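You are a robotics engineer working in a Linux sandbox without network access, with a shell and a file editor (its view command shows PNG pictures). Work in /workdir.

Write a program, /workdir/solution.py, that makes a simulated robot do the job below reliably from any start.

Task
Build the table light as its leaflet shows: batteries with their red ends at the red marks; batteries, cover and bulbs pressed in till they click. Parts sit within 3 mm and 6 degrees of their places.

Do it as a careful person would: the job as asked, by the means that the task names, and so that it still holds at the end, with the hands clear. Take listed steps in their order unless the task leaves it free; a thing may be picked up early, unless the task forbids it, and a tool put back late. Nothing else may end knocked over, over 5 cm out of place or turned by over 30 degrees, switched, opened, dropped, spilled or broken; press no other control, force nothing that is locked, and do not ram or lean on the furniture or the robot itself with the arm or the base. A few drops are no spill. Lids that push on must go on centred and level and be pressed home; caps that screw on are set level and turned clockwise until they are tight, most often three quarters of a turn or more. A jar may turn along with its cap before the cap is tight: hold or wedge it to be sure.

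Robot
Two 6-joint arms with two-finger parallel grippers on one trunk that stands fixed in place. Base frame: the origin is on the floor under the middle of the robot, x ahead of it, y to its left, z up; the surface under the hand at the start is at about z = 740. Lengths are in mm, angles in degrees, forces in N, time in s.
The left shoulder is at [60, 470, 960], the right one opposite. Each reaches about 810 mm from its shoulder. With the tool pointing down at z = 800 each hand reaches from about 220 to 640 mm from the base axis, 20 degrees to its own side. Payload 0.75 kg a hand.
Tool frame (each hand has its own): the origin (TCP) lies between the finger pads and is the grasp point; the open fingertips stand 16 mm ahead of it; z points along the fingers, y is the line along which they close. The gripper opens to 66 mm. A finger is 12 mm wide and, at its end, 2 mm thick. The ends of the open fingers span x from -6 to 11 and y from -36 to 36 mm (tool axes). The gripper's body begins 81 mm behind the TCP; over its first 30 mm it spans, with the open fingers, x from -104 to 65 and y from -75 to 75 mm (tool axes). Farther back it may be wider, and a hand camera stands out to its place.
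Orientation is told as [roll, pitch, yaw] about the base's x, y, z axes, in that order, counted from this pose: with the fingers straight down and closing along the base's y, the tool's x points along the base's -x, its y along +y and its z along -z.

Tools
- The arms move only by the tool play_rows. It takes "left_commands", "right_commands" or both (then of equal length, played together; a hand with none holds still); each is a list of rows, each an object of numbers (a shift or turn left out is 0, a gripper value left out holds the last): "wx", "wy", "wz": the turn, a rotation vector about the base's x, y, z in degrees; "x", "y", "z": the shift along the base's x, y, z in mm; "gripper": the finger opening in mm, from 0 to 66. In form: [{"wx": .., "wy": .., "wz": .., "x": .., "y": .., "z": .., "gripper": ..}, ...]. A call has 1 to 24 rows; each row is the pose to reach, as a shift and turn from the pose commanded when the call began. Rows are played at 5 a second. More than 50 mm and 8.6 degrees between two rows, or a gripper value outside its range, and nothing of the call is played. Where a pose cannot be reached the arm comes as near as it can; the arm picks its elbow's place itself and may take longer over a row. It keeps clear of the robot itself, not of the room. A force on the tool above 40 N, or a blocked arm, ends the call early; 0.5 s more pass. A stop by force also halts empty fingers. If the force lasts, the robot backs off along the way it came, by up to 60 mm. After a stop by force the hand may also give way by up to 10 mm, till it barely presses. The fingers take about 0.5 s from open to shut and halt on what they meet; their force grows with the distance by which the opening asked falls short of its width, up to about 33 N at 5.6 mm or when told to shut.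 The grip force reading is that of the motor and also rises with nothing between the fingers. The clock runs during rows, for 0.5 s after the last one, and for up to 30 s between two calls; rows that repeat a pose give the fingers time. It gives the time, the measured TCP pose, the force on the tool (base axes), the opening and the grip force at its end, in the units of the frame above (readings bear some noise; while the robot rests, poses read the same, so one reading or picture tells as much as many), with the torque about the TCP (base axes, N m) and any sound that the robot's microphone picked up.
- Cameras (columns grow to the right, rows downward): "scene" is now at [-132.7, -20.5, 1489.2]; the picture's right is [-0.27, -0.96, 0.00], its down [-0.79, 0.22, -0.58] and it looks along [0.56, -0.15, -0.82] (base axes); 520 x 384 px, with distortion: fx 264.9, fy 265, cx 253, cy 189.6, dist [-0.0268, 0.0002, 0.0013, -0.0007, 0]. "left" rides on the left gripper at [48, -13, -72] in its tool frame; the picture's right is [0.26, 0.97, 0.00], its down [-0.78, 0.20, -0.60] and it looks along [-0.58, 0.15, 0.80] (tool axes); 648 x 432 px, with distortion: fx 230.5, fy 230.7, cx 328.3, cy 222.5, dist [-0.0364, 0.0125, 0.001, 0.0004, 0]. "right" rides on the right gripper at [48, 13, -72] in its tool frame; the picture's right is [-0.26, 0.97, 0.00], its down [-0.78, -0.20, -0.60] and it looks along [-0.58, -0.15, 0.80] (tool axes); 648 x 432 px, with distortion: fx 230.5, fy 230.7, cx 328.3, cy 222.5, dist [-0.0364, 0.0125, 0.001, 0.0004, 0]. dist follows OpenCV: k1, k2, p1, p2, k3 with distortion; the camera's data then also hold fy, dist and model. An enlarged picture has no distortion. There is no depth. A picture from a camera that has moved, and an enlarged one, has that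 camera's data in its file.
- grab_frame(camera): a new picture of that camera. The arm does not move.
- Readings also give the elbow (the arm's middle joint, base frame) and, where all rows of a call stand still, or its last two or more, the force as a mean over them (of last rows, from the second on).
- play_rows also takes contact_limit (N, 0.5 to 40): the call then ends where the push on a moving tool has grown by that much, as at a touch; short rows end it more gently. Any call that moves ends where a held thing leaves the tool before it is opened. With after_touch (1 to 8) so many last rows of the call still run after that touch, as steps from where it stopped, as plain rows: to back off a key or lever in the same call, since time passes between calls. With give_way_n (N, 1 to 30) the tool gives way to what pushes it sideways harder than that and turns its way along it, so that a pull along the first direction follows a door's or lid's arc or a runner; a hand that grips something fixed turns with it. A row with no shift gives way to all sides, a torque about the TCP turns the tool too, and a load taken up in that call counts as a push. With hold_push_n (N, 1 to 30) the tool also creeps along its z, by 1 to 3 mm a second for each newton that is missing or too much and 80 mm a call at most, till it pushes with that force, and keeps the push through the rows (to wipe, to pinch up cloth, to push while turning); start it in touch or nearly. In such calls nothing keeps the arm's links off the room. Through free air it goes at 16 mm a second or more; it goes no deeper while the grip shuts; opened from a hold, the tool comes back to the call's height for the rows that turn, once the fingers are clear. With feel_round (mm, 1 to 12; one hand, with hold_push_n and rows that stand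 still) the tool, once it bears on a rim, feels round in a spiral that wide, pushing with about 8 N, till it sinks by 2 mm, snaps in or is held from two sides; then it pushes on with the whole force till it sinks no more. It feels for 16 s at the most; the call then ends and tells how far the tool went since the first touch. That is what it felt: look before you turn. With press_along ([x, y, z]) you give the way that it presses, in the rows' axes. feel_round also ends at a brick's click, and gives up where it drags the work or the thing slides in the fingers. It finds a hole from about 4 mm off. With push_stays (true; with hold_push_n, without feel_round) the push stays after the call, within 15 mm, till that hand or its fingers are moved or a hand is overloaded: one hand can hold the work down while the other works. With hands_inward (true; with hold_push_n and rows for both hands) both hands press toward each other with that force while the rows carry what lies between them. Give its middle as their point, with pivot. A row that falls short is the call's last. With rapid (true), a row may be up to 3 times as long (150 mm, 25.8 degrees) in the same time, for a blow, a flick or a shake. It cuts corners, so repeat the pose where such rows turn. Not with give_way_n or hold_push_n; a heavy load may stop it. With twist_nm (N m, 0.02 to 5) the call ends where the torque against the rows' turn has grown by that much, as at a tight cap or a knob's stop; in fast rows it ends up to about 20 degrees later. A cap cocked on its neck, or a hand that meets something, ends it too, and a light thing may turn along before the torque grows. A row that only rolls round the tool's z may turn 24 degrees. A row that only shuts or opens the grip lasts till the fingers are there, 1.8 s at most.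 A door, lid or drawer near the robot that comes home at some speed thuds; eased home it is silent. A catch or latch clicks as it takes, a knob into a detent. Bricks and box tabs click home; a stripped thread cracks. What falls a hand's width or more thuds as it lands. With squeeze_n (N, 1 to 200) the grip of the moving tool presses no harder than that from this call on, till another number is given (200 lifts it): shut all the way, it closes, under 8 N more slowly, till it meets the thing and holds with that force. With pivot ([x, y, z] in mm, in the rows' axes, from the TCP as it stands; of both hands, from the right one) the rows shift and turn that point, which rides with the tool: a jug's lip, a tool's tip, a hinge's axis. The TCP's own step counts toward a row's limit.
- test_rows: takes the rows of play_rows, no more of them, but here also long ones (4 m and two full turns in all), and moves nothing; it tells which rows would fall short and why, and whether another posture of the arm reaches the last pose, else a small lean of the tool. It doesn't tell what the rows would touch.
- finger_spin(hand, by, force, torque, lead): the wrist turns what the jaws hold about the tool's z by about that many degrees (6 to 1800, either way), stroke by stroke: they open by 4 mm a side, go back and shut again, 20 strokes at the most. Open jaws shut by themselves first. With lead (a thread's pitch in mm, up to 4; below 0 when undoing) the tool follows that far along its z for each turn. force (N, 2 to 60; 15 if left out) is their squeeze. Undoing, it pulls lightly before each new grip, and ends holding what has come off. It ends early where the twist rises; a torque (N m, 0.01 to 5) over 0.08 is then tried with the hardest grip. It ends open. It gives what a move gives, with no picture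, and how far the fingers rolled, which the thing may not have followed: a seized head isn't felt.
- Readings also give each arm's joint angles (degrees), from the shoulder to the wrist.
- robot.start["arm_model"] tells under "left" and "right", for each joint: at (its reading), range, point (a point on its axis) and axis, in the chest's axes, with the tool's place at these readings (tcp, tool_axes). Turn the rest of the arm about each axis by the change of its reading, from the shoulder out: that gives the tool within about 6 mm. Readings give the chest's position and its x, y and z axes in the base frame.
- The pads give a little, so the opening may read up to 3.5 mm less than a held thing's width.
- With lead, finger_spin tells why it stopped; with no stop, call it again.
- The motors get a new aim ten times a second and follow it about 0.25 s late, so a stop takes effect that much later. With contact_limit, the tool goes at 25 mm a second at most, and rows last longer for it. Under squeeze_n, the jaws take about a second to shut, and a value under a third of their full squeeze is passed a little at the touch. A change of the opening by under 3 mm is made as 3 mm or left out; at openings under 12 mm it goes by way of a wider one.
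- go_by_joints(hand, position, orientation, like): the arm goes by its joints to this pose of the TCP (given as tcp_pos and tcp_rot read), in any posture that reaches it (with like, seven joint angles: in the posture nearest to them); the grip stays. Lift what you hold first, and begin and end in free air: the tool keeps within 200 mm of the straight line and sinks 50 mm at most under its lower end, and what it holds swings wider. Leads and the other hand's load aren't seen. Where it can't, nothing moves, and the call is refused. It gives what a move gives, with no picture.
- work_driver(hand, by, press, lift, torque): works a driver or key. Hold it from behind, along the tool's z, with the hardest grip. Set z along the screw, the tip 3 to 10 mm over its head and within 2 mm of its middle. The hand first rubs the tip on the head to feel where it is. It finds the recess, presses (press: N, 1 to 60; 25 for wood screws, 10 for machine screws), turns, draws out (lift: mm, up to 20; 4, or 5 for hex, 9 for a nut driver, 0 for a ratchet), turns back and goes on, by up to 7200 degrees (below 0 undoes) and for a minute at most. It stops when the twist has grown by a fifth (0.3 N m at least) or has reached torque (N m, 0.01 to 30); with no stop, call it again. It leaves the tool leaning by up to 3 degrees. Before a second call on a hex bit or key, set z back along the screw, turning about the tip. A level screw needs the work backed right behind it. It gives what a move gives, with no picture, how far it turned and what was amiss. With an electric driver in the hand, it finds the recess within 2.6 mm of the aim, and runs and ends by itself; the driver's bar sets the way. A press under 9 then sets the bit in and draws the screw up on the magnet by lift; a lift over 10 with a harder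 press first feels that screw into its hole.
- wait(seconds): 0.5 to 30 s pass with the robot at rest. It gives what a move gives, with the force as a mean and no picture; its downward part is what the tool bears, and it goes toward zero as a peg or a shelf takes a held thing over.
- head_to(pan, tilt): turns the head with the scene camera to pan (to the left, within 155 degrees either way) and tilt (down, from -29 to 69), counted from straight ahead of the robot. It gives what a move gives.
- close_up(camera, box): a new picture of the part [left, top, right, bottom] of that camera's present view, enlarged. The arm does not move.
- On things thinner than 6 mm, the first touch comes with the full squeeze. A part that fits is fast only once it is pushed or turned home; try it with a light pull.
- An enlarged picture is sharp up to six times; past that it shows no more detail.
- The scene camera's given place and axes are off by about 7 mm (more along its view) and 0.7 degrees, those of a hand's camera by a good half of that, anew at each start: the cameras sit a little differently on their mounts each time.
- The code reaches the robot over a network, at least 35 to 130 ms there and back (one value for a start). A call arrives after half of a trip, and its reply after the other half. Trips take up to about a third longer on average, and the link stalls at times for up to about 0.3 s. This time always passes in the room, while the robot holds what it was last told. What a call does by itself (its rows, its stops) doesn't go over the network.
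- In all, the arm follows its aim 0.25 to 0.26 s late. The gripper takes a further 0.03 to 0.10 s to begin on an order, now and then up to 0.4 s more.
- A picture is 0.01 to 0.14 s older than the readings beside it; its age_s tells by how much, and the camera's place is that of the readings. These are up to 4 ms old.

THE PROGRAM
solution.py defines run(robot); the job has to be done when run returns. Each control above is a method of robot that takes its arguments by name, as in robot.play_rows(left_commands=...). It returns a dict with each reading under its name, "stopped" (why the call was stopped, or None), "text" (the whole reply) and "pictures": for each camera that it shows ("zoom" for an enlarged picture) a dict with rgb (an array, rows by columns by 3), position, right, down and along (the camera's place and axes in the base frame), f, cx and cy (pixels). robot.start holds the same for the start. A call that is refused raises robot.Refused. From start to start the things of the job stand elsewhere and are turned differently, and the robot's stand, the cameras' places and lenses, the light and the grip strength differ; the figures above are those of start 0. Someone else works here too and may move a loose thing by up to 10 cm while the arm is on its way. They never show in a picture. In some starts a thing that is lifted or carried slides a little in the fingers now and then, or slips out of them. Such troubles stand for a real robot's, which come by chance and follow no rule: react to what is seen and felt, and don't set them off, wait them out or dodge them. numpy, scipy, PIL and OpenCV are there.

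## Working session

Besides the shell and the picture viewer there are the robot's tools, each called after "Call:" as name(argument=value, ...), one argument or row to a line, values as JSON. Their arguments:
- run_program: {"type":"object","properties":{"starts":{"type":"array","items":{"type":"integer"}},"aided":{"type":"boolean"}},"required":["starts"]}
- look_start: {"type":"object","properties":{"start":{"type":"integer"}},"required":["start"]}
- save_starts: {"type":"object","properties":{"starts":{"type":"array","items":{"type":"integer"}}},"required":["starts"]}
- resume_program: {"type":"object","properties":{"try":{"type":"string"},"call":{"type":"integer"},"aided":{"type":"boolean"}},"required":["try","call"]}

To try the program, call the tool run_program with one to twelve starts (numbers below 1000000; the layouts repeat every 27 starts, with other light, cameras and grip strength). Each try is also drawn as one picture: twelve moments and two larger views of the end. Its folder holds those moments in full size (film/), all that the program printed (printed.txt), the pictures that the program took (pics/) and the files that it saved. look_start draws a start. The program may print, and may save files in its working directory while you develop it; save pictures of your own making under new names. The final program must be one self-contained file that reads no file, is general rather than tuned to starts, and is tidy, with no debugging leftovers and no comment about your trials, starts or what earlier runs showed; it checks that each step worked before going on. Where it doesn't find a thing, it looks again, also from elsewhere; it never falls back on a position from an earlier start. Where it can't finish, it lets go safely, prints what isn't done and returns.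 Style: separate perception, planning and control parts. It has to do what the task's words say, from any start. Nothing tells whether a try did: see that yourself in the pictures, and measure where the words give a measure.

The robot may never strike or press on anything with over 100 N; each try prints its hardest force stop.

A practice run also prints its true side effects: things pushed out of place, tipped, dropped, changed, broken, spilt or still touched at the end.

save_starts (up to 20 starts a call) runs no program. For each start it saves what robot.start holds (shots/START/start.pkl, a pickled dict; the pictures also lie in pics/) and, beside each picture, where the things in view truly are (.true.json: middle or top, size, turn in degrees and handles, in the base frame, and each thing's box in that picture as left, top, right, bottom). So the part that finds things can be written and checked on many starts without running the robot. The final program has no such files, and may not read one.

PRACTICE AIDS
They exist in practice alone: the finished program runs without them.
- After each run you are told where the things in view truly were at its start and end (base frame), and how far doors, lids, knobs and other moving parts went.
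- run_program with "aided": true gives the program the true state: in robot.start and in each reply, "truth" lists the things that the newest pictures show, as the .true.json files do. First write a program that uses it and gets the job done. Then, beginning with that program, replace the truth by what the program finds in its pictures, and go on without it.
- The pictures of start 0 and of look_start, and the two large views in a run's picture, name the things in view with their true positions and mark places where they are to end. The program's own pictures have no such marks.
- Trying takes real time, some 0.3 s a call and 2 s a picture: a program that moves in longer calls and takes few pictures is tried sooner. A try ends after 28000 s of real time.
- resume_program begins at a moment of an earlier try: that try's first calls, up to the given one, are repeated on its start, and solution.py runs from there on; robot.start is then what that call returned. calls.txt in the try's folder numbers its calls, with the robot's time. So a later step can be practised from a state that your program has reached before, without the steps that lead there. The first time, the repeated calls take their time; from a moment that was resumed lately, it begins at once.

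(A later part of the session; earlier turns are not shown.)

```bash
cd /workdir && cat src/a_geom.py src/b_shapes.py src/c_things.py
```

```text
import numpy as np
import cv2
from scipy.linalg import block_diag
from scipy.spatial import ConvexHull, cKDTree
from scipy.spatial.transform import Rotation

UP = np.array([0.0, 0.0, 1.0])


def unit(v):
    v = np.asarray(v, float)
    return v / np.maximum(np.linalg.norm(v, axis=-1, keepdims=True), 1e-12)


def rot(vec):
    """Rotation matrix of a rotation vector in degrees."""
    return cv2.Rodrigues(np.radians(np.asarray(vec, float)))[0]


def rotvec(R):
    return np.degrees(Rotation.from_matrix(R).as_rotvec())


def pose(R=np.eye(3), p=(0, 0, 0)):
    R, p = np.asarray(R, float), np.asarray(p, float)
    T = np.zeros(np.broadcast_shapes(R.shape[:-2], p.shape[:-1]) + (4, 4))
    T[..., :3, :3], T[..., :3, 3], T[..., 3, 3] = R, p, 1
    return T


def inv(T):
    back = np.swapaxes(T[..., :3, :3], -1, -2)
    return pose(back, -(back @ T[..., :3, 3:])[..., 0])


def apply(T, points):
    """Points (n x 3, or one) moved by a pose, or by each of many poses."""
    points = np.asarray(points, float)
    shift = T[..., :3, 3] if points.ndim == 1 else T[..., None, :3, 3]
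    return points @ np.swapaxes(T[..., :3, :3], -1, -2) + shift


def shifted(T, by):
    return pose(T[..., :3, :3], T[..., :3, 3] + by)


def twist_pose(twist, centre):
    """The rigid motion that shifts by twist[:3] (mm) and turns by twist[3:] (deg) about centre."""
    R = rot(twist[3:])
    return pose(R, centre + twist[:3] - R @ centre)


def twist_between(A, B, centre=None):
    """The twist about centre (else A's origin) that takes pose A to pose B."""
    centre = A[:3, 3] if centre is None else centre
    motion = B @ inv(A)
    return np.r_[apply(motion, centre) - centre, rotvec(motion[:3, :3])]


def angle_between(a, b):
    return np.degrees(np.arccos(np.clip((unit(a) * unit(b)).sum(axis=-1), -1, 1)))


def turn_between(a, b):
    """The least turn, as a rotation vector, that takes direction a to direction b."""
    return unit(np.cross(a, b) + (1e-9, 2e-9, 0)) * angle_between(a, b)


# ======================================================================================
# Shapes: what the things look like (edges to match) and what room they take (solids)
# ======================================================================================

# How the log colour changes on stepping over an edge into a thing. ANY has no set way.
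ANY = (0.0, 0.0, 0.0)
DARK = (-0.33, -0.33, -0.33)
BRASS = (0.7, 0.7, -1.4)
TINT = {"red": (1.0, -0.8, -0.2), "yellow": (0.5, 0.5, -1.0), "green": (-1.0, 1.0, 0.0),
        "purple": (0.1, -1.0, 0.9), "blue": (-0.8, 0.0, 0.8)}
NO_EDGES = np.zeros((0, 12))


class Solid:
    """A convex body: its corners and the planes (n . x + d <= 0) that bound it."""

    def __init__(self, corners):
        hull = ConvexHull(corners)
        self.corners = np.asarray(corners, float)[hull.vertices]
        self.planes = np.unique(hull.equations.round(5), axis=0)

    @classmethod
    def box(cls, xs, ys, zs):
        return cls([(x, y, z) for x in xs for y in ys for z in zs])

    @classmethod
    def turned(cls, profile):
        turn = np.linspace(0, 2 * np.pi, 16, endpoint=False)
        return cls([(r * np.cos(a), r * np.sin(a), z) for z, r in profile for a in turn])

    def skin(self, step):
        """Points on the body's surface, about step apart, among them its corners."""
        rows = [self.corners]
        for a, b, c in self.corners[ConvexHull(self.corners).simplices]:
            n = int(max(np.linalg.norm(b - a), np.linalg.norm(c - a), np.linalg.norm(c - b)) / step * 2) + 1
            i, j = np.triu_indices(n + 1)
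            rows.append(a + (b - a) * i[:, None] / n + (c - a) * (1 - j[:, None] / n))
        points = np.vstack(rows)
        sides = (np.abs(points @ self.planes[:, :3].T + self.planes[:, 3]) < 0.01).sum(axis=1)
        points = points[np.argsort(-sides, kind="stable")]
        tree, free, kept = cKDTree(points), np.ones(len(points), bool), []
        for i in range(len(points)):
            if free[i] or i < len(self.corners):
                kept.append(i)
                free[tree.query_ball_point(points[i], 0.8 * step)] = False
        return points[kept]

    def met_at(self, points, eye, swell):
        """At what share of the way from the eye to each point the body, swollen by so many mm,
        is met; 1 if it is not."""
        start = eye @ self.planes[:, :3].T + self.planes[:, 3] - swell
        rate = (points - eye) @ self.planes[:, :3].T
        cross = -start / np.where(np.abs(rate) < 1e-9, 1e-9, rate)
        enter = np.maximum(np.where(rate <= -1e-9, cross, 0.0).max(axis=1), 0.0)
        leave = np.minimum(np.where(rate > -1e-9, cross, 1.0).min(axis=1), 1.0)
        return np.where(enter < leave, enter, 1.0)

    def hides(self, points, eye, swell):
        return self.met_at(points, eye, swell) < 1


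def outside_by(excess):
    """The signed distance to a body, from how far points exceed its bounds along each axis."""
    return np.linalg.norm(np.maximum(excess, 0), axis=-1) + np.minimum(excess.max(axis=-1), 0)


def line_edges(a, b, outward, tint, step):
    """Edge samples as rows: point, tangent, outward direction, tint."""
    a, b = np.array(a, float), np.array(b, float)
    n = max(2, int(np.linalg.norm(b - a) / step))
    share = (np.arange(n)[:, None] + 0.5) / n
    return np.c_[a + share * (b - a), np.tile(np.r_[unit(b - a), outward, tint], (n, 1))]


def circle_edges(centre, radius, tint, n):
    turn = (np.arange(n) + 0.5) * 2 * np.pi / n
    out = np.c_[np.cos(turn), np.sin(turn), np.zeros(n)]
    return np.c_[np.array(centre) + radius * out, np.cross(UP, out), out, np.tile(tint, (n, 1))]


def outline_edges(xs, ys, z, tint, step):
    (x0, x1), (y0, y1) = xs, ys
    sides = [((x0, y0), (x1, y0), (0, -1)), ((x0, y1), (x1, y1), (0, 1)),
             ((x0, y0), (x0, y1), (-1, 0)), ((x1, y0), (x1, y1), (1, 0))]
    return np.vstack([line_edges((*a, z), (*b, z), (*o, 0), tint, step) for a, b, o in sides])


def box_silhouette(bounds, eye, tint, step, foot=True):
    """The edges of a box that part a face turned to the eye from one turned away."""
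    rows = [NO_EDGES]
    for i, j, k in ((0, 1, 2), (0, 2, 1), (1, 2, 0)):
        for si, sj in ((0, 0), (0, 1), (1, 0), (1, 1)):
            seen_i = (eye[i] - bounds[i][si]) * (2 * si - 1) > 0
            seen_j = (eye[j] - bounds[j][sj]) * (2 * sj - 1) > 0
            if seen_i != seen_j and (foot or (j, sj) != (2, 0)):
                a, b, out = np.zeros((3, 3))
                a[i], a[j], a[k] = bounds[i][si], bounds[j][sj], bounds[k][0]
                b[i], b[j], b[k] = a[i], a[j], bounds[k][1]
                out[i], out[j] = 2 * si - 1, 2 * sj - 1
                rows.append(line_edges(a, b, out, tint, step))
    return np.vstack(rows)


def own_edges(rows, eye, solids, tints):
    """Drops the samples that a thing hides itself, and those with their own tint behind them."""
    for solid in solids:
        rows = rows[~solid.hides(rows[:, :3], eye, -0.15)]
    for solid, tint in zip(solids, tints):
        if any(tint):
            beyond = rows[:, :3] + 0.4 * rows[:, 6:9]
            behind = solid.hides(beyond + 60 * unit(beyond - eye), eye, 0.0)
            rows = rows[~(behind & np.all(rows[:, 9:] == tint, axis=1))]
    return rows


class Blocks:
    """A thing of boxes with marks on them. A box is (xs, ys, zs, tint, step, foot);
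    a plain one is (xs, ys, zs) and only takes room."""

    def __init__(self, boxes, marks=(), plain=()):
        self.boxes = boxes
        self.marks = np.vstack([NO_EDGES, *marks])
        self.bounds = np.array([box[:3] for box in (*boxes, *plain)], float)
        self.solids = [Solid.box(*bounds) for bounds in self.bounds]

    def distance(self, points):
        return np.min([outside_by(np.maximum(bounds[:, 0] - points, points - bounds[:, 1]))
                       for bounds in self.bounds], axis=0)

    def edges(self, eye):
        rows = np.vstack([NO_EDGES] + [box_silhouette(box[:3], eye, *box[3:]) for box in self.boxes])
        return np.vstack([own_edges(rows, eye, self.solids, [box[3] for box in self.boxes]),
                          own_edges(self.marks, eye, self.solids, [])])


class Turned:
    """A thing that is round about its z: pieces (profile of (z, radius), tint), and rings
    (z, radius, tint, way) where the colour changes; way points from the tint to the rest,
    as (radial, axial)."""

    def __init__(self, pieces, rings=(), step=1.5):
        self.pieces, self.rings, self.step = pieces, rings, step
        self.solids = [Solid.turned(profile) for profile, _ in pieces]
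        self.tints = [tint for _, tint in pieces]
        self.length = max(z for profile, _ in pieces for z, _ in profile)
        self.radius = max(r for profile, _ in pieces for _, r in profile)

    def distance(self, points):
        r, z = np.hypot(points[:, 0], points[:, 1]), points[:, 2]
        return np.min([outside_by(np.c_[r - max(radius for _, radius in profile),
                                        np.maximum(profile[0][0] - z, z - profile[-1][0])])
                       for profile, _ in self.pieces], axis=0)

    def edges(self, eye):
        off, rows = max(np.hypot(eye[0], eye[1]), 1e-6), []
        for profile, tint in self.pieces:
            outline = [(profile[0][0], 0.0), *profile, (profile[-1][0], 0.0)]
            normals = [unit([z1 - z0, r0 - r1]) for (z0, r0), (z1, r1) in zip(outline, outline[1:])]
            for i, (z, r) in enumerate(profile):
                ring = self._ring(z, r, tint, unit(normals[i] + normals[i + 1]))
                ahead = off * ring[:, 0] / r - r
                seen = [n[0] * ahead + n[1] * (eye[2] - z) > 0 for n in normals[i:i + 2]]
                rows.append(ring[seen[0] != seen[1]])
            for (z0, r0), (z1, r1), n in zip(profile, profile[1:], normals[1:]):
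                cos = (r0 - n[1] / n[0] * (eye[2] - z0)) / off
                if abs(cos) < 0.97 and z1 - z0 > 1.6:
                    for sin in np.array([-1, 1]) * np.sqrt(1 - cos * cos):
                        rows.append(line_edges((r0 * cos, r0 * sin, z0), (r1 * cos, r1 * sin, z1),
                                               (cos * n[0], sin * n[0], n[1]), tint, self.step))
        turned_eye = np.array([off, 0.0, eye[2]])
        marks = np.vstack([NO_EDGES] + [self._ring(*ring) for ring in self.rings])
        rows = np.vstack([own_edges(np.vstack(rows), turned_eye, self.solids, self.tints),
                          own_edges(marks, turned_eye, self.solids, [])])
        spin = np.array([[eye[0], eye[1], 0], [-eye[1], eye[0], 0], [0, 0, off]]) / off
        rows[:, :9] = (rows[:, :9].reshape(-1, 3) @ spin).reshape(-1, 9)
        return rows

    def _ring(self, z, r, tint, way):
        rows = circle_edges((0, 0, z), r, tint, max(8, int(2 * np.pi * r / self.step)))
        rows[:, 6:9] = way[0] * rows[:, 6:9] + way[1] * UP
        return rows


CAUTION = {"stem": (2.5, 1.5), "leaflet": (4.0, 2.0), "mat": (0.3, 0.0), "tray": (0.3, 0.3), "base": (0.3, 0.3)}


class Thing:
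    """A shape at a pose T. Berth is the room that has to stay round it; care, how much it
    matters to leave more."""

    def __init__(self, name, shape, T, berth=None, care=None):
        self.name, self.shape, self.T = name, shape, T
        usual = CAUTION.get(name, (0.6, 0.5))
        self.berth, self.care = (usual[0] if berth is None else berth), (usual[1] if care is None else care)
        corners = np.vstack([solid.corners for solid in shape.solids])
        self.middle = (corners.min(axis=0) + corners.max(axis=0)) / 2
        self.reach = np.linalg.norm(corners - self.middle, axis=1).max()
        self.corners = corners

    @property
    def centre(self):
        return apply(self.T, self.middle)

    def distance(self, points):
        return self.shape.distance(apply(inv(self.T), points))


# ======================================================================================
# The kit, as measured on the things themselves (mm, each in its own frame)
# ======================================================================================

TABLE_Z = 740.0
MAT_TOP = 8.0
MAT_TINT = (-0.9, -0.1, 1.0)
WOOD_TINT = (0.9, 0.1, -1.0)

BOARD_TOP = 30.0
HOLES = [np.array([50.0 * i, 28.0, BOARD_TOP]) for i in range(-2, 3)]
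HOLDER_Y = -27.0
BAYS = [np.array([x, HOLDER_Y, 39.7]) for x in (-28.45, 28.45)]
RED_MARKS = [np.array([x, HOLDER_Y, 42.0]) for x in (-1.5, 55.4)]
PEG = 18.0
PIN = 8.0
KIT_STEMS = (60.0, 60.0, 80.0, 80.0, 100.0)
DISH_BELOW_TOP = 15.0
RACK_HOLES = [np.array([x, y, 27.0]) for x, y in
              ((-115, -72), (-115, 0), (-115, 72), (-50, -36), (-50, 36))]


def base_shape():
    across = (HOLDER_Y - 10.95, HOLDER_Y + 10.95)
    boxes = [((-125, 125), (-55, 55), (0, BOARD_TOP), ANY, 6, False),
             ((-57.3, 57.3), across, (BOARD_TOP, 32.6), DARK, 2.5, True)]
    boxes += [(xs, across, (BOARD_TOP, 39.5), DARK, 2.5, True)
              for xs in ((-57.3, -42), (-15.2, 15.2), (42, 57.3))]
    marks = [circle_edges(hole, 9.2, BRASS, 24) for hole in HOLES]
    marks += [circle_edges(hole - 0.1 * UP, 6.3, DARK, 24) for hole in HOLES]
    marks += [outline_edges((x - 1.5, x + 1.5), (y - 7.1, y + 7.1), z, TINT["red"], 2)
              for x, y, z in RED_MARKS]
    return Blocks(boxes, marks)


def tray_shape():
    """The mat that carries the two racks and the battery cradles."""
    boxes = [((-170, 170), (-125, 125), (0, MAT_TOP), MAT_TINT, 8, False),
             ((-140, -25), (-105, 105), (MAT_TOP, 27), WOOD_TINT, 6, True),
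             ((15, 45), (-105, 105), (MAT_TOP, 17), WOOD_TINT, 6, True)]
    marks = [circle_edges(hole, 6.6, DARK, 16) for hole in RACK_HOLES]
    marks += [circle_edges((30, 44 * i, 17), 3.6, DARK, 10) for i in range(-2, 3)]
    cradles = [((88, 112), (y - 2.5, y + 2.5), (MAT_TOP, 19)) for y in (-66, -34, 34, 66)]
    return Blocks(boxes, marks, cradles)


def stem_shape(length):
    top = length
    return Turned([([(0, 4.3), (1.8, 5.8), (PEG, 5.8)], BRASS),
                   ([(PEG, 7.4), (top - 18, 7.4)], BRASS),
                   ([(top - 18, 19.5), (top - 15, 19.5)], ANY),
                   ([(top - 15, 15.4), (top - 10.8, 15.4), (top - 7.9, 12.95)], DARK),
                   ([(top - 7.9, 7.0), (top, 7.0)], DARK)],
                  [(top - 0.1, 3.7, DARK, (1, 0))], step=1.8)


def shade_shape(colour):
    return Turned([([(0, 18.75), (40, 18.75)], TINT[colour])], [(39.9, 15.9, DARK, (1, 0))], step=2.2)


BASE = base_shape()
TRAY = tray_shape()
MAT = Blocks([((-170, 170), (-125, 125), (0, MAT_TOP), MAT_TINT, 8, False)])
LEAFLET = Blocks([((0, 3), (-210, 210), (0, 297), MAT_TINT, 10, True)])
LEAFLET_LEAN = pose(rot((0, 30, 0)))
COVER = Blocks([((-63.5, 63.5), (-14.5, 14.5), (0, 21.2), DARK, 2.0, True)])
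STEMS = {length: stem_shape(length) for length in sorted(set(KIT_STEMS))}
SHADES = {colour: shade_shape(colour) for colour in TINT}
BULB = Turned([([(0, 1.8), (1.4, 3.0), (PIN, 3.0)], ANY),
               ([(PIN, 6.2), (17, 6.2)], DARK),
               ([(17, 5.7), (21, 7.2), (27, 7.4), (33, 5.4), (37.5, 2.6), (38.8, 0.8)], ANY)],
              step=1.0)
BATTERY = Turned([([(0, 7.1), (36, 7.1)], TINT["blue"]), ([(36, 7.1), (49.8, 7.1)], TINT["red"])],
                 [(36, 7.1, (0.8, 0.0, -0.8), (0, -1))], step=1.5)
```

```bash
cd /workdir && cat src/d_arm.py src/e_track.py
```

```text
# ======================================================================================
# The arms and grippers: geometry (six joint angles q, in degrees)
# ======================================================================================

SIDE = {"left": -1.0, "right": 1.0}
SHOULDER = {hand: np.array([60.0, -470.0 * side, 960.0]) for hand, side in SIDE.items()}
UPPER_ARM = np.array([59.55, 0.0, 300.0])
FOREARM = 300.0
WRIST_TO_TCP = 199.7
TOOL_DOWN = np.diag([-1.0, 1.0, -1.0])
FINGERTIP = 16.0
FULL_OPENING = 66.0

# The wrist is kept bent one way, so that no path crosses its singularity.
JOINT_LOW = np.array([-120.0, -95.0, 22.0, -168.0, 14.0, -168.0])
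JOINT_HIGH = np.array([120.0, 66.0, 165.0, 168.0, 120.0, 168.0])
PARKED = np.array([-50.0, -25.0, 110.0, 0.0, 95.0, 0.0])
READY = np.array([20.0, -15.0, 88.0, 0.0, 95.0, 0.0])


def about(axis, angles):
    """Rotation matrices about x, y or z (0, 1, 2) for an array of angles."""
    angles = np.radians(np.asarray(angles, float))
    i, j = (axis + 1) % 3, (axis + 2) % 3
    R = np.zeros(angles.shape + (3, 3))
    R[..., axis, axis] = 1
    R[..., i, i] = R[..., j, j] = np.cos(angles)
    R[..., j, i] = np.sin(angles)
    R[..., i, j] = -R[..., j, i]
    return R


def links(hand, q):
    """The elbow, the wrist, the six joint axes and the tool's pose."""
    side, q = SIDE[hand], np.moveaxis(np.asarray(q, float), -1, 0)
    waist = about(2, side * q[0])
    elbow = SHOULDER[hand] + waist @ about(1, q[1]) @ UPPER_ARM
    forearm = waist @ about(1, q[1] + q[2]) @ about(2, side * q[3])
    wrist = elbow + FOREARM * forearm[..., 2]
    tool = forearm @ about(1, q[4]) @ about(2, side * q[5])
    axes = [side * waist[..., 2], waist[..., 1], waist[..., 1],
            side * forearm[..., 2], forearm[..., 1], side * tool[..., 2]]
    return elbow, wrist, axes, pose(tool, wrist + WRIST_TO_TCP * tool[..., 2])


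def forward(hand, q):
    return links(hand, q)[3]


def jacobian(hand, q, point):
    """The twist (mm, degrees) of a point that rides on the tool, for a degree of each joint."""
    elbow, wrist, axes, _ = links(hand, q)
    pivots = np.array([SHOULDER[hand], SHOULDER[hand], elbow, wrist, wrist, wrist])
    return np.c_[np.radians(np.cross(axes, point - pivots)), axes].T


def inverse(hand, T):
    """The joint angles for tool poses; a pose beyond reach gives a straight elbow."""
    side, R = SIDE[hand], T[..., :3, :3]
    x, y, z = np.moveaxis(T[..., :3, 3] - WRIST_TO_TCP * R[..., 2] - SHOULDER[hand], -1, 0)
    upper, crank = np.linalg.norm(UPPER_ARM), np.arctan2(UPPER_ARM[0], UPPER_ARM[2])
    span = np.sqrt(x * x + y * y + z * z)
    bend = np.arccos(np.clip((span ** 2 - upper ** 2 - FOREARM ** 2) / (2 * upper * FOREARM), -1, 1))
    lift = np.arctan2(FOREARM * np.sin(bend), upper + FOREARM * np.cos(bend))
    waist, shoulder, elbow = np.degrees(
        [np.arctan2(y, x), np.arctan2(np.hypot(x, y), z) - lift - crank, bend + crank])
    M = np.swapaxes(about(2, waist) @ about(1, shoulder + elbow), -1, -2) @ R
    roll, pitch, spin = np.degrees([np.arctan2(M[..., 1, 2], M[..., 0, 2]),
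                                    np.arccos(np.clip(M[..., 2, 2], -1, 1)),
                                    np.arctan2(M[..., 2, 1], -M[..., 2, 0])])
    return np.stack([side * waist, shoulder, elbow, side * roll, pitch, side * spin], axis=-1)


def joint_room(q):
    """How many degrees the posture is from its nearest limit; below 0 it cannot be taken."""
    return np.minimum(q - JOINT_LOW, JOINT_HIGH - q).min(axis=-1)


def sharpened(hand, q, T):
    """The joint angles near q that give the tool pose T, which is read more finely than they."""
    near = forward(hand, q)
    J = jacobian(hand, q, near[:3, 3])
    return q + np.linalg.solve(J.T @ J + 0.3 * np.eye(6), J.T @ twist_between(near, T))


def read_posture(reply, hand):
    R = Rotation.from_euler("xyz", reply[hand + "_tcp_rot"], degrees=True).as_matrix() @ TOOL_DOWN
    q = np.delete(np.array(reply[hand + "_joint angles"], float), 2)
    return sharpened(hand, q, pose(R, reply[hand + "_tcp_pos"]))


# A finger's cross sections: z, half its width about PAD_X, and its inner and outer face beyond
# the opening.
PAD_X = 3.5
FINGER = [(16, 5.0, 0.0, 2.3), (4, 9.2, 0.0, 7.6), (-30, 21.5, 3.7, 23.5), (-48, 28.5, 5.2, 28.5),
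          (-71, 20.5, 7.0, 28.5)]
HAND_BOXES = [((-25, 18), (-76, 76), (-98, -71)), ((-44, 26), (-22, 22), (-215, -97)),
              ((-120, -42), (-24, 24), (-142, -96)), ((15, 64), (-36, 36), (-100, -68))]


def finger_solid(sections, swell=0.0):
    """The finger on the +y side of a shut gripper, between some of its cross sections."""
    return Solid([(PAD_X + x * (half + swell), y, z + swell) for z, half, inner, outer in sections
                  for x in (-1, 1) for y in (inner - swell, outer + swell)])


FINGER_SKIN = np.vstack([finger_solid(FINGER[:2]).skin(3.5), finger_solid(FINGER[1:]).skin(10)])
HAND_CORNERS = np.vstack([Solid.box(*box).corners for box in HAND_BOXES])
HAND_SKIN = np.vstack([Solid.box(*box).skin(16) for box in HAND_BOXES])


def jaws_shape():
    """The outline of the open fingers' ends, as the hand's camera sees it."""
    outer = [(14.6, 15.15, -14), (10.47, 6.8, 6), (8.41, 2.56, 16)]
    inner = [(8.41, 0, 16), (-1.31, 0, 16), (-4.89, 0.98, 6), (-11.97, 2.94, -14)]
    marks = []
    for side in (-1, 1):
        for line, outward in ((outer, (1, side, 0.3)), (inner, (-0.5, -side, 0.5))):
            line = (np.array(line) + [0, FULL_OPENING / 2, 0]) * [1, side, 1]
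            marks += [line_edges(a, b, unit(outward), DARK, 0.8) for a, b in zip(line, line[1:])]
    return Blocks([], marks, [((3, 4), (0, 1), (8, 9))])


JAWS = jaws_shape()


def gripper_skin(opening):
    """Points all over a gripper, in its tool frame."""
    finger = FINGER_SKIN + [0, opening / 2, 0]
    return np.vstack([finger, finger * [1, -1, 1], HAND_SKIN])


def finger_blinds(mount, opening):
    """The fingers, a little swollen, as bodies in the frame of the hand's camera."""
    finger = finger_solid(FINGER, swell=1.2).corners + [0, opening / 2, 0]
    return [Solid(apply(inv(mount), finger * [1, side, 1])) for side in (-1, 1)]


# ======================================================================================
# Perception, part 1: matching the edges of known shapes to pictures
# ======================================================================================

BLACK_LEVEL = 14.0


class View:
    """An undistorted picture, the pose T of its camera, and what is known to block its sight.
    Source tells which camera took it, how its arm stood, and where it was said to be."""

    def __init__(self, rgb, f, centre, T, blinds=(), source=None):
        self.rgb, self.f, self.centre, self.T = rgb, f, np.array(centre, float), T
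        self.size = np.array(rgb.shape[1::-1])
        self.blinds, self.source = list(blinds), source
        self._blurred = {}

    def blurred(self, stride=1):
        if stride not in self._blurred:
            self._blurred[stride] = cv2.GaussianBlur(self.rgb.astype(np.float32), (0, 0), 0.7 * stride)
        return self._blurred[stride]

    @property
    def eye(self):
        return self.T[:3, 3]

    def project(self, points):
        local = (np.asarray(points, float) - self.eye) @ self.T[:3, :3]
        return self.f * local[..., :2] / np.maximum(local[..., 2:], 1.0) + self.centre

    def depth(self, points):
        return (np.asarray(points, float) - self.eye) @ self.T[:3, 2]

    def scale(self, point):
        """Pixels to a mm at that point."""
        return self.f / np.maximum(self.depth(point), 15.0)

    def ray(self, pixels):
        xy = (np.asarray(pixels, float) - self.centre) / self.f
        return np.concatenate([xy, np.ones_like(xy[..., :1])], axis=-1) @ self.T[:3, :3].T

    def at_height(self, pixels, z):
        ray = self.ray(pixels)
        return self.eye + ray * (z - self.eye[2]) / np.minimum(ray[..., 2:], -1e-3)

    def shows(self, points, border=3):
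        """Whether each point lies in the picture and behind none of the blinds."""
        points = np.atleast_2d(points)
        pixels = self.project(points)
        seen = np.all((pixels > border) & (pixels < self.size - 1 - border), axis=1)
        seen &= self.depth(points) > 15
        local = (points - self.eye) @ self.T[:3, :3]
        for solid in self.blinds:
            seen &= ~solid.hides(local, np.zeros(3), 0.0)
        return seen


def hidden(points, eye, things, swell=0.4):
    """Whether any of the things stands between each point and the eye."""
    out = np.zeros(len(points), bool)
    if len(points):
        way = unit(points - eye)
        for thing in things:
            back = inv(thing.T)
            to_it = thing.centre - eye
            near = np.linalg.norm(np.cross(way, to_it), axis=1) < thing.reach + 1
            if near.any():
                local, local_eye = apply(back, points[near]), apply(back, eye)
                for solid in thing.shape.solids:
                    out[near] |= solid.hides(local, local_eye, swell)
    return out


def visible_edges(view, shape, T, others=()):
    """The edge samples of a shape at pose T that the view should show, in the base frame."""
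    rows = shape.edges(apply(inv(T), view.eye))
    rows[:, :9] = (rows[:, :9].reshape(-1, 3) @ T[:3, :3].T).reshape(-1, 9)
    rows[:, :3] += T[:3, 3]
    rows = rows[view.shows(rows[:, :3])] if len(rows) else rows
    return rows[~hidden(rows[:, :3], view.eye, others, -0.2)]


def edge_pixels(view, rows):
    """Each sample's pixel, and its normal in the picture, pointing into the thing."""
    pixels = view.project(rows[:, :3])
    along = unit(view.project(rows[:, :3] + 0.1 * rows[:, 3:6]) - pixels)
    normal = np.c_[-along[:, 1], along[:, 0]]
    out = view.project(rows[:, :3] + 0.1 * rows[:, 6:9]) - pixels
    return pixels, normal * np.where((normal * out).sum(axis=1, keepdims=True) > 0, -1, 1)


def edge_strength(change, tints):
    """How well changes of log colour (samples x places x 3) agree with the samples' tints."""
    grey = change.mean(axis=-1, keepdims=True)
    size = np.sqrt(0.5 * grey[..., 0] ** 2 + 2.0 * ((change - grey) ** 2).sum(axis=-1))
    signed = np.einsum("nkc,nc->nk", change, tints.astype(np.float32))
    return np.where(tints.any(axis=1)[:, None], signed, size)


def sample(image, pixels):
    pixels = pixels.astype(np.float32)
    return cv2.remap(image, pixels[..., 0], pixels[..., 1], cv2.INTER_LINEAR,
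                     borderMode=cv2.BORDER_REPLICATE)


def find_edges(view, rows, span):
    """Seeks each sample's edge within span pixels along its normal.
    Gives the pixels, the normals, the offsets found and their weights (0 for none)."""
    stride = 1 if span <= 7 else 2 if span <= 16 else 4
    span /= stride
    pixels, normal = edge_pixels(view, rows)
    steps = np.arange(-int(span) - 3, int(span) + 4, dtype=np.float32)
    line = pixels[:, None] + stride * steps[None, :, None] * normal[:, None]
    aside = 1.2 * stride * np.c_[-normal[:, 1], normal[:, 0]][:, None]
    colour = sum(sample(view.blurred(stride), line + k * aside) for k in (-1, 0, 1)) / 3
    change = colour[:, 2:] - colour[:, :-2]
    level = cv2.blur(colour, (5, 1), borderType=cv2.BORDER_REPLICATE)[:, 1:-1] + BLACK_LEVEL
    strength = np.maximum(edge_strength(change / level, rows[:, 9:]), 0.0)
    here = strength[:, 2:-2]
    peak = (here >= strength[:, 1:-3]) & (here > strength[:, 3:-1]) & (here > 0.04)
    merit = peak * here / (here + 0.15)
    best = (merit * np.exp(-0.5 * (steps[3:-3] / (0.9 * span)) ** 2)).argmax(axis=1)
    each, around = np.arange(len(rows)), np.arange(-2, 3)
    near = change[each[:, None], best[:, None] + 2 + around]
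    mass = np.maximum(np.einsum("nkc,nc->nk", near, near[:, 2]), 0.0) ** 3 + 1e-6
    offset = steps[3:-3][best] + mass @ around / mass.sum(axis=1)
    return pixels, normal, stride * offset, merit[each, best]


def edge_terms(view, rows, span, centre):
    """How each sample's offset depends on a twist about centre, the offsets, and their weights.
    The edges are sought within span mm, and offsets are told as shares of that."""
    span = max(2.0, span * view.scale(centre))
    pixels, normal, offset, merit = find_edges(view, rows, span)
    slope = np.c_[normal, -((pixels - view.centre) * normal).sum(axis=1) / view.f]
    slope = slope @ view.T[:3, :3].T * view.scale(rows[:, :3])[:, None] / span
    return np.c_[slope, np.radians(np.cross(rows[:, :3] - centre, slope))], offset / span, merit


class Fit:
    """The outcome of an alignment: the pose T, the information on its twist about centre,
    and what share of how many edge samples were found where they belong."""

    def __init__(self, T, centre, info, share, count):
        self.T, self.centre, self.info, self.share, self.count = T, centre, info, share, count


def align(thing, views, others, doubt, reach, start=None):
    """Moves a thing's edges onto those in the views, from up to reach mm away.
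    Doubt is the covariance of its twist about its centre; start is a better first guess."""
    centre, prior = thing.centre, np.linalg.inv(doubt)
    twist = np.zeros(6) if start is None else twist_between(thing.T, start, centre)
    finest = max(0.6, 2.0 / max(view.scale(centre) for view in views))
    rounds = 1 + int(np.ceil(np.log(max(reach / finest, 1.0)) / 0.5))
    info, share, count = np.zeros((6, 6)), 0.0, 0
    for span in [*np.geomspace(max(reach, finest), finest, rounds), finest]:
        T = twist_pose(twist, centre) @ thing.T
        seen = [(view, visible_edges(view, thing.shape, T, others)) for view in views]
        terms = [edge_terms(view, rows, span, centre + twist[:3]) for view, rows in seen if len(rows)]
        if not terms:
            return Fit(thing.T, centre, np.zeros((6, 6)), 0.0, 0)
        J, offset, merit = (np.concatenate(part) for part in zip(*terms))
        step = np.zeros(6)
        for width in (1.0, 0.6, 0.4, 0.35):
            weight = 2.5 * merit / (1 + ((offset - J @ step) / width) ** 2) ** 2
            info = J.T @ (weight[:, None] * J)
            step = np.linalg.solve(info + prior, J.T @ (weight * offset) - prior @ twist)
        twist = np.r_[twist[:3] + step[:3], rotvec(rot(step[3:]) @ rot(twist[3:]))]
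        count = len(offset)
        share = float(np.mean((merit > 0) & (np.abs(offset - J @ step) < 0.65)))
    return Fit(twist_pose(twist, centre) @ thing.T, centre + twist[:3], info, share, count)


def spread(*sizes):
    """The covariance that goes with these standard deviations."""
    return np.diag(np.array(sizes, float) ** 2)


def slide(view, rows, radius, blur, most=150):
    """Tries the edge samples at all shifts within radius pixels, on the picture blurred by so
    many pixels. Gives the best score (about 0 to 1) and its shift."""
    if len(rows) < 12:
        return 0.0, np.zeros(2)
    rows = rows[::1 + len(rows) // most]
    pixels, normal = edge_pixels(view, rows)
    lo = np.clip(pixels.min(axis=0) - radius - 4 * blur, 0, view.size - 8).astype(int)
    hi = np.clip(pixels.max(axis=0) + radius + 4 * blur, lo + 8, view.size).astype(int)
    shrink = max(1, int(blur / 1.5))
    part = cv2.resize(view.blurred()[lo[1]:hi[1], lo[0]:hi[0]], None, fx=1 / shrink, fy=1 / shrink,
                      interpolation=cv2.INTER_AREA)
    part = cv2.GaussianBlur(np.log(part + BLACK_LEVEL), (0, 0), 0.85 * blur / shrink)
    k = int(np.ceil(radius / blur))
    shifts = np.mgrid[-k:k + 1, -k:k + 1].reshape(2, -1).T * blur
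    shifts = shifts[np.linalg.norm(shifts, axis=1) <= radius + 0.5 * blur]
    places = (pixels[:, None] + shifts - lo + 0.5) / shrink - 0.5
    dx, dy = (sample(cv2.Sobel(part, cv2.CV_32F, *order, scale=0.375 * blur / shrink), places)
              for order in ((1, 0), (0, 1)))
    nx, ny = normal.astype(np.float32).T[:, :, None, None]
    across = edge_strength(dx * nx + dy * ny, rows[:, 9:])
    along = np.abs(edge_strength(dy * nx - dx * ny, rows[:, 9:]))
    strength = np.maximum(across - along, 0.0)
    score = (strength / (strength + 0.12)).mean(axis=0)
    return float(score.max()), shifts[score.argmax()]


def slide_pose(view, thing, T, others, radius, blur):
    """The score and the pose of a thing that is slid across the line of sight by up to radius mm."""
    centre = apply(T, thing.middle)
    scale = view.scale(centre)
    rows = visible_edges(view, thing.shape, T, others)
    score, shift = slide(view, rows, radius * scale, max(1.0, blur * scale))
    swing = np.cross(unit(centre - view.eye), unit(view.ray(view.project(centre) + shift)))
    return score, twist_pose(np.r_[0, 0, 0, np.degrees(swing)], view.eye) @ T


def track(thing, views, others, doubt):
    """Finds a thing near where it is believed to be; the first view gives the rough place."""
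    sight = unit(thing.centre - views[0].eye)
    across = np.eye(3) - np.outer(sight, sight)
    radius = 2.5 * np.sqrt(np.linalg.eigvalsh(across @ doubt[:3, :3] @ across)[-1])
    swing = np.radians(2 * np.sqrt(np.linalg.eigvalsh(doubt[3:, 3:])[-1])) * thing.reach
    blur = max(radius / 12, 0.8)
    start = slide_pose(views[0], thing, thing.T, others, radius, blur)[1] if radius > 3 else None
    return align(thing, views, others, doubt, max(3.0, 2 * blur, min(swing / 2, 9.0)), start)
```

```bash
cd /workdir && cat src/f_calib.py src/g_eyes.py src/h_paint.py
```

```text
# ======================================================================================
# Perception, part 2: where the arms and cameras truly are
# ======================================================================================

CAMERA_NOISE = {"scene": spread(0.3, 0.3, 0.3, 0.02, 0.02, 0.02),
                "left": spread(0.7, 0.7, 0.7, 0.2, 0.2, 0.2),
                "right": spread(0.7, 0.7, 0.7, 0.2, 0.2, 0.2)}
SHAPE_NOISE = spread(0.2, 0.2, 0.3, 0.1, 0.1, 0.1)


def lever(frm, to):
    """Turns a twist about one point into the same twist about another."""
    M = np.eye(6)
    M[:3, 3:] = np.radians(np.cross(np.eye(3), to - frm)).T
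    return M


def flat_pose(x, y, yaw, z=TABLE_Z):
    return pose(about(2, yaw), np.stack(np.broadcast_arrays(x, y, z), axis=-1))


def flat_place(T):
    return np.array([T[0, 3], T[1, 3], np.degrees(np.arctan2(T[1, 0], T[0, 0]))])


class Calibration:
    """Least squares over sightings of the big flat things. The unknowns are each arm's joint
    offsets and camera mount, the scene camera's pose, and x, y and yaw of each of those things."""

    def __init__(self):
        self.slot, self.value, self.prior, self.sizes = {}, np.zeros(0), np.zeros(0), np.zeros(0)
        self.cov, self.sightings, self.mounts = np.zeros((0, 0)), [], {}
        for hand in SIDE:
            self._add(hand, np.zeros(12), [2.2] * 6 + [2.5, 2.5, 5.5] + [0.3] * 3)
        self._add("scene", np.zeros(6), [6, 6, 12, 0.7, 0.7, 0.7])

    def _add(self, name, value, sizes):
        self.slot[name] = slice(len(self.value), len(self.value) + len(value))
        self.value, self.prior = np.r_[self.value, value], np.r_[self.prior, value]
        self.sizes = np.r_[self.sizes, sizes]
        self.cov = block_diag(self.cov, spread(*sizes))

    def add_landmark(self, name, T):
        self._add(name, flat_place(T), [20, 20, 4])

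    def landmark(self, name):
        return flat_pose(*self.value[self.slot[name]])

    def offsets(self, hand):
        return self.value[self.slot[hand]][:6]

    def mount_error(self, hand):
        error = self.value[self.slot[hand]][6:]
        return pose(rot(error[3:]), error[:3])

    def camera(self, source):
        """The true pose of the camera that took a picture."""
        name, q, said = source
        if name == "scene":
            return twist_pose(self.value[self.slot[name]], said[:3, 3]) @ said
        return (forward(name, q + self.offsets(name)) @ inv(forward(name, q)) @ said
                @ self.mount_error(name))

    def _slope(self, source, centre, landmark=None):
        """How the unknowns move a thing as that camera would place it, less its own motion;
        and the covariance of what they leave unexplained."""
        name, q, _ = source
        T, J = self.camera(source), np.zeros((6, len(self.value)))
        from_eye = lever(T[:3, 3], centre)
        if name == "scene":
            J[:, self.slot[name]] = from_eye
        else:
            J[:, self.slot[name]] = np.c_[jacobian(name, q + self.offsets(name), centre),
                                          from_eye @ block_diag(T[:3, :3], T[:3, :3])]
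        if landmark:
            J[:, self.slot[landmark]] = -lever(self.landmark(landmark)[:3, 3], centre)[:, [0, 1, 5]]
        return J, from_eye @ CAMERA_NOISE[name] @ from_eye.T + SHAPE_NOISE

    def doubt(self, source, centre, landmark=None):
        """The covariance of the twist by which a thing at centre may seem displaced."""
        J, noise = self._slope(source, centre, landmark)
        return J @ self.cov @ J.T + noise

    def gain(self, source, centre, landmark):
        """How much a sighting of the landmark from there would tell."""
        J, noise = self._slope(source, centre, landmark)
        return np.linalg.slogdet(np.eye(6) + np.linalg.solve(2 * noise, J @ self.cov @ J.T))[1]

    def sight(self, view, landmark, fit):
        back = inv(view.T)
        self.sightings.append((view.source, landmark, back @ fit.T, apply(back, fit.centre), fit.info))

    def sight_fingers(self, hand, said_mount, fit):
        """Takes in where a hand's own fingers show, with its camera at said_mount."""
        seen = inv(said_mount) @ inv(fit.T) @ said_mount
        back = block_diag(said_mount[:3, :3], said_mount[:3, :3])
        J = lever(said_mount[:3, 3], fit.centre) @ back
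        info = np.linalg.solve(np.eye(6) + fit.info @ SHAPE_NOISE, fit.info)
        self.mounts[hand] = (np.r_[seen[:3, 3], rotvec(seen[:3, :3])], J.T @ info @ J)

    def solve(self, rounds=4):
        for _ in range(rounds):
            info = np.diag(self.sizes ** -2.0)
            pull = info @ (self.prior - self.value)
            for hand, (error, weight) in self.mounts.items():
                own = slice(self.slot[hand].start + 6, self.slot[hand].stop)
                info[own, own] += weight
                pull[own] += weight @ (error - self.value[own])
            for sighting in self.sightings:
                J, weight, miss = self._term(*sighting)
                info += J.T @ weight @ J
                pull -= J.T @ weight @ miss
            self.cov = np.linalg.inv(info)
            self.value = self.value + self.cov @ pull

    def _term(self, source, landmark, seen, centre, info):
        T = self.camera(source)
        centre = apply(T, centre)
        J, noise = self._slope(source, centre, landmark)
        miss = twist_between(self.landmark(landmark), T @ seen, centre)
        weight = np.linalg.solve(np.eye(6) + info @ noise, info)
        surprise = miss @ np.linalg.solve(np.eye(6) + weight @ J @ self.cov @ J.T, weight) @ miss
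        return J, weight / (1 + surprise / 25), miss


# ======================================================================================
# Perception, part 3: taking pictures
# ======================================================================================

OVERVIEW_FOCAL = 1300.0
HEAD_TILT = 52.0
# The bench as rows of (x range, y range, height), for the scene camera to cover.
OVERVIEW_ROWS = [((170, 420), (-580, 540), 750), ((420, 760), (-640, 560), 750)]


def said_pose(picture):
    U, _, V = np.linalg.svd(np.c_[picture["right"], picture["down"], picture["along"]])
    return pose(U @ V, picture["position"])


def pixel_of(lens, slopes):
    """Where rays (x/z, y/z) fall in a camera's plain picture."""
    k = np.r_[lens.get("dist", np.zeros(5))]
    r2 = (slopes ** 2).sum(axis=-1, keepdims=True)
    return lens["f"] * slopes * (1 + k[0] * r2 + k[1] * r2 ** 2) + (lens["cx"], lens["cy"])


def slopes_to(T, points):
    local = apply(inv(T), points)
    return local[..., :2] / np.maximum(local[..., 2:], 10.0)


class Eyes:
    """Turns the cameras' pictures into calibrated views."""

    def __init__(self, robot, calibration):
        self.robot, self.calibration = robot, calibration
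        self.lens = robot.start["pictures"]

    def _close_up(self, camera, middle, width):
        """An enlargement of so many pixels' width round the middle."""
        size = np.array(self.lens[camera]["rgb"].shape[1::-1])
        box = np.round(size * np.clip(width / size[0], 1 / 6, 1.0)).astype(int)
        corner = np.clip(np.round(middle - box / 2), 0, size - box).astype(int)
        reply = self.robot.close_up(camera=camera, box=[*corner.tolist(), *(corner + box).tolist()])
        return reply["pictures"]["zoom"]

    def _close_up_of(self, camera, T, points, least):
        lens = self.lens[camera]
        size = np.array(lens["rgb"].shape[1::-1])
        pixels = np.clip(pixel_of(lens, np.clip(slopes_to(T, points), -2, 2)), 0, size)
        lo, hi = pixels.min(axis=0), pixels.max(axis=0)
        return self._close_up(camera, (lo + hi) / 2, max(((hi - lo) / size).max(), least) * size[0])

    def _view(self, picture, name, q=None, blinds=()):
        source = (name, q, said_pose(picture))
        return View(picture["rgb"], picture["f"], (picture["cx"], picture["cy"]),
                    self.calibration.camera(source), blinds, source)

    def from_hand(self, arm, points, least=0.3):
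        """A view from the hand that just holds the points, and at least that share of the field."""
        picture = self._close_up_of(arm.hand, arm.tool @ arm.mount, points, least)
        arm.q = sharpened(arm.hand, arm.q, said_pose(picture) @ inv(arm.said_mount))
        return self._view(picture, arm.hand, arm.q, finger_blinds(arm.mount, arm.width))

    def from_head(self, points):
        T = self.calibration.camera(("scene", None, said_pose(self.whole)))
        return self._view(self._close_up_of("scene", T, points, 0.0), "scene")

    def aim_head(self):
        self.robot.head_to(pan=0, tilt=HEAD_TILT)
        self.whole = self.robot.grab_frame(camera="scene")["pictures"]["scene"]

    def overview(self):
        """The whole bench, stitched from enlargements of the scene camera's picture."""
        width = self.whole["rgb"].shape[1] * self.whole["f"] / OVERVIEW_FOCAL
        tiles = []
        for xs, ys, z in OVERVIEW_ROWS:
            corners = [(x, y, z) for x in xs for y in ys]
            pixels = pixel_of(self.whole, slopes_to(said_pose(self.whole), corners))
            lo, hi = pixels.min(axis=0), pixels.max(axis=0)
            count = int(np.ceil((hi[0] - lo[0]) / (0.93 * width)))
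            for u in np.linspace(lo[0] + width / 2, hi[0] - width / 2, count):
                tiles.append(self._close_up("scene", np.array([u, (lo[1] + hi[1]) / 2]), width))
        return self._view(stitch(tiles, self.whole), "scene")


def stitch(tiles, whole):
    """One picture from enlargements of the whole one, each brought to the whole one's colours."""
    spans = [(np.array([[0, 0], tile["rgb"].shape[1::-1]]) - (tile["cx"], tile["cy"])) / tile["f"]
             for tile in tiles]
    lo, hi = np.min(spans, axis=(0, 1)), np.max(spans, axis=(0, 1))
    size, centre = tuple(((hi - lo) * OVERVIEW_FOCAL).astype(int).tolist()), -lo * OVERVIEW_FOCAL
    rgb = np.zeros((size[1], size[0], 3), np.uint8)
    for tile, span in zip(tiles, spans):
        (u0, v0), (u1, v1) = np.maximum(np.round(pixel_of(whole, span)), 0).astype(int)
        gain = whole["rgb"][v0:v1, u0:u1].mean(axis=(0, 1)) / tile["rgb"].mean(axis=(0, 1))
        k = OVERVIEW_FOCAL / tile["f"]
        M = np.c_[k * np.eye(2), centre - k * np.array([tile["cx"], tile["cy"]])]
        inside = cv2.warpAffine(np.full(tile["rgb"].shape[:2], 255, np.uint8), M, size) == 255
        rgb[inside] = cv2.warpAffine(np.clip(tile["rgb"] * gain, 0, 255), M, size)[inside]
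    return dict(tiles[0], rgb=rgb, f=OVERVIEW_FOCAL, cx=centre[0], cy=centre[1])


# ======================================================================================
# Perception, part 4: telling things by their colours
# ======================================================================================

# Each paint's colour, in a light in which the mats read (1, 1, 1), and its range of brightness.
PAINTS = {"mat": ((1.0, 1.0, 1.0), 0.58, 1.5), "wood": ((0.88, 0.71, 0.51), 0.3, 1.4),
          "walnut": ((0.76, 0.56, 0.38), 0.1, 1.1), "black": ((1.0, 1.0, 1.0), 0.02, 0.46),
          "yellow": ((0.68, 0.5, 0.12), 0.25, 1.6), "glass": ((1.0, 0.94, 0.8), 0.75, 1.6),
          "collar": ((0.26, 0.35, 0.27), 0.1, 0.5), "red": ((0.8, 0.19, 0.14), 0.25, 1.4),
          "green": ((0.23, 0.58, 0.26), 0.25, 1.2), "purple": ((0.56, 0.26, 0.69), 0.25, 1.2),
          "blue": ((0.22, 0.36, 0.76), 0.2, 1.3)}
PAINT = {name: i for i, name in enumerate(PAINTS)}
LEVELS = 64
UNSEEN = LEVELS ** 3


def paint_table():
    """For each colour code, how likely it is each paint. The last code, UNSEEN, is none of them."""
    level = 1.6 * ((np.arange(LEVELS, dtype=np.float32) + 0.5) / LEVELS) ** 2
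    rgb = np.stack(np.meshgrid(level, level, level, indexing="ij"), axis=-1).reshape(-1, 3)
    hue, bright = rgb / rgb.sum(axis=1, keepdims=True), np.log(rgb.max(axis=1))
    likely = []
    for colour, dim, light in PAINTS.values():
        own = np.array(colour, np.float32) / sum(colour)
        width = 0.012 + 0.17 * np.linalg.norm(own - 1 / 3) + 0.005 / (rgb.max(axis=1) + 0.05)
        off = ((hue - own) ** 2).sum(axis=1) / width ** 2
        off += (np.maximum(np.maximum(np.log(dim) - bright, bright - np.log(light)), 0) / 0.1) ** 2
        likely.append((1 + off / 6) ** -8)
    likely = np.array(likely, np.float32).T
    return np.vstack([likely / (likely.sum(axis=1, keepdims=True) + 1e-5), np.zeros(len(PAINTS), np.float32)])


PAINT_TABLE = paint_table()


class Painting:
    """A view as colour codes, white-balanced on points whose colours are known, with the depth
    at which the scenery ends its sight."""

    def __init__(self, view, points, colours, scenery):
        self.view, seen = view, view.shows(points)
        picture = view.blurred()
        if seen.sum() > 20:
            white = np.median(sample(picture, view.project(points[seen])[None])[0] / colours[seen], axis=0)
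        else:
            white = picture.mean(axis=(0, 1)) / PAINTS["wood"][0]
        level = np.minimum(np.sqrt(picture / (1.6 * np.maximum(white, 1))) * LEVELS, LEVELS - 1)
        self.codes = level.astype(np.int32) @ np.array([LEVELS ** 2, LEVELS, 1], np.int32)
        self.codes[view.rgb.max(axis=2) == 0] = UNSEEN
        self.codes[[0, -1]] = self.codes[:, [0, -1]] = UNSEEN
        for blind in view.blinds:
            self._blank(apply(view.T, blind.corners))
        pixels = np.stack(np.meshgrid(*(np.arange(2, size + 4, 4) for size in view.size)), axis=-1)
        far = view.eye + 2000 * view.ray(pixels.reshape(-1, 2))
        met = [solid.met_at(apply(inv(thing.T), far), apply(inv(thing.T), view.eye), 0.0)
               for thing in scenery for solid in thing.shape.solids[:3]]
        self.depth = 2000 * np.min(met, axis=0).reshape(pixels.shape[:2])

    def _blank(self, corners):
        outline = cv2.convexHull(np.clip(self.view.project(corners), -2e4, 2e4).astype(np.int32))
        cv2.fillConvexPoly(self.codes, outline, UNSEEN)

    def blank(self, thing, solids=None, swell=1.5):
        """Takes what a known thing covers out of the picture."""
        if self.view.depth(apply(thing.T, thing.corners)).min() > 10:
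            for solid in solids or thing.shape.solids:
                outward = np.sign(solid.corners - solid.corners.mean(axis=0))
                self._blank(apply(thing.T, solid.corners + swell * outward))

    def share(self, *paints):
        return PAINT_TABLE[:, [PAINT[paint] for paint in paints]].sum(axis=1)[self.codes]

    def codes_at(self, points):
        u, v = np.moveaxis(np.clip(self.view.project(points) + 0.5, 0, self.view.size - 1).astype(int), -1, 0)
        return np.where(self.view.depth(points) < self.depth[v // 4, u // 4] + 14, self.codes[v, u], UNSEEN)


def far_apart(points, count):
    """So many of the points, spread evenly among them."""
    away, chosen = -np.linalg.norm(points - points.mean(axis=0), axis=1), []
    for i in range(count):
        chosen.append(points[away.argmax()])
        from_it = np.linalg.norm(points - chosen[-1], axis=1)
        away = np.minimum(away, from_it) if i else from_it
    return np.array(chosen)


class Stencil:
    """The paints that a turned shape shows, for each ten degrees between its axis and the line of
    sight: spots (along the axis as seen, across it, toward the eye) on each piece and round it."""

    def __init__(self, shape, paints, hollow=0.0):
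        self.shape = shape
        own = sorted({PAINT[paint] for paint in paints if paint})
        self.table = np.c_[PAINT_TABLE[:, own], 1 - PAINT_TABLE[:, own].sum(axis=1)]
        self.column = np.repeat(np.arange(len(own) + 1), 18)
        pieces = np.array([own.index(PAINT[paint]) if paint else len(own) + 1 for paint in paints] + [-1])
        sides = [self._side(angle, pieces, len(own), hollow) for angle in np.radians(np.arange(5, 180, 10))]
        self.spots, self.weights = (np.array(part, np.float32) for part in zip(*sides))

    def _side(self, angle, pieces, count, hollow):
        sin, cos, origin = np.sin(angle), np.cos(angle), np.array([30, 30])
        drawn = np.full((60, 140), -1, np.int32)
        for i, solid in list(enumerate(self.shape.solids))[::1 if cos > 0 else -1]:
            flat = solid.corners @ np.array([[-cos, 0, sin], [0, 1, 0]]).T + origin
            cv2.fillConvexPoly(drawn, cv2.convexHull(np.round(flat).astype(np.int32)), i)
        away = cv2.distanceTransform((drawn < 0).astype(np.uint8), cv2.DIST_L2, 3)
        v, u = np.mgrid[:60, :140] - origin[:, None, None]
        through = np.all([np.hypot((u - z * sin) / cos, v) < hollow for z in (0, self.shape.length)], axis=0)
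        inner = [cv2.distanceTransform(((pieces[drawn] == i) & ~through).astype(np.uint8), cv2.DIST_L2, 3)
                 for i in range(count)]
        masks = [depth > np.clip(depth.max() - 1, 1, 2.2) for depth in inner]
        spots, weights = [], []
        for mask in masks + [(away > 3) & (away < 6)]:
            every = np.c_[u[mask], v[mask]] if mask.any() else np.zeros((1, 2))
            chosen = far_apart(every, 18)
            depth = np.clip(chosen[:, 0] / sin, 0, self.shape.length) * cos if sin > 0.5 else \
                np.full(18, self.shape.length * max(cos, 0))
            spots.append(np.c_[chosen, depth])
            weights.append(np.full(18, min(np.sqrt(mask.sum()), 12.0)))
        return np.vstack(spots), np.concatenate(weights) / np.sum(weights)

    def likeness(self, paintings, origins, axes):
        """How well the shape at each origin and axis agrees with the paintings, from 0 to 1."""
        hits = np.full((len(axes), self.column.max() + 1), 0.03, np.float32)
        seen = np.full_like(hits, 0.07)
        for painting in paintings:
            eye = painting.view.eye
            sight = unit(eye - origins - axes * self.shape.length / 2)
            cos = (sight * axes).sum(axis=1, keepdims=True)
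            along = unit(axes - cos * sight)
            side = (np.degrees(np.arccos(np.clip(cos[:, 0], -0.999, 0.999))) / 10).astype(int)
            points = origins[:, None] + self.spots[side] @ np.stack([along, np.cross(sight, along), sight], axis=1)
            codes = painting.codes_at(points)
            weight = self.weights[side] * (codes != UNSEEN)
            hits += (weight * self.table[codes, self.column]).reshape(len(axes), -1, 18).sum(axis=2)
            seen += weight.reshape(len(axes), -1, 18).sum(axis=2)
        share, weight = hits / seen, np.sqrt(seen[:, :-1])
        return share[:, -1] * np.exp((weight * np.log(share[:, :-1])).sum(axis=1) / weight.sum(axis=1))
```

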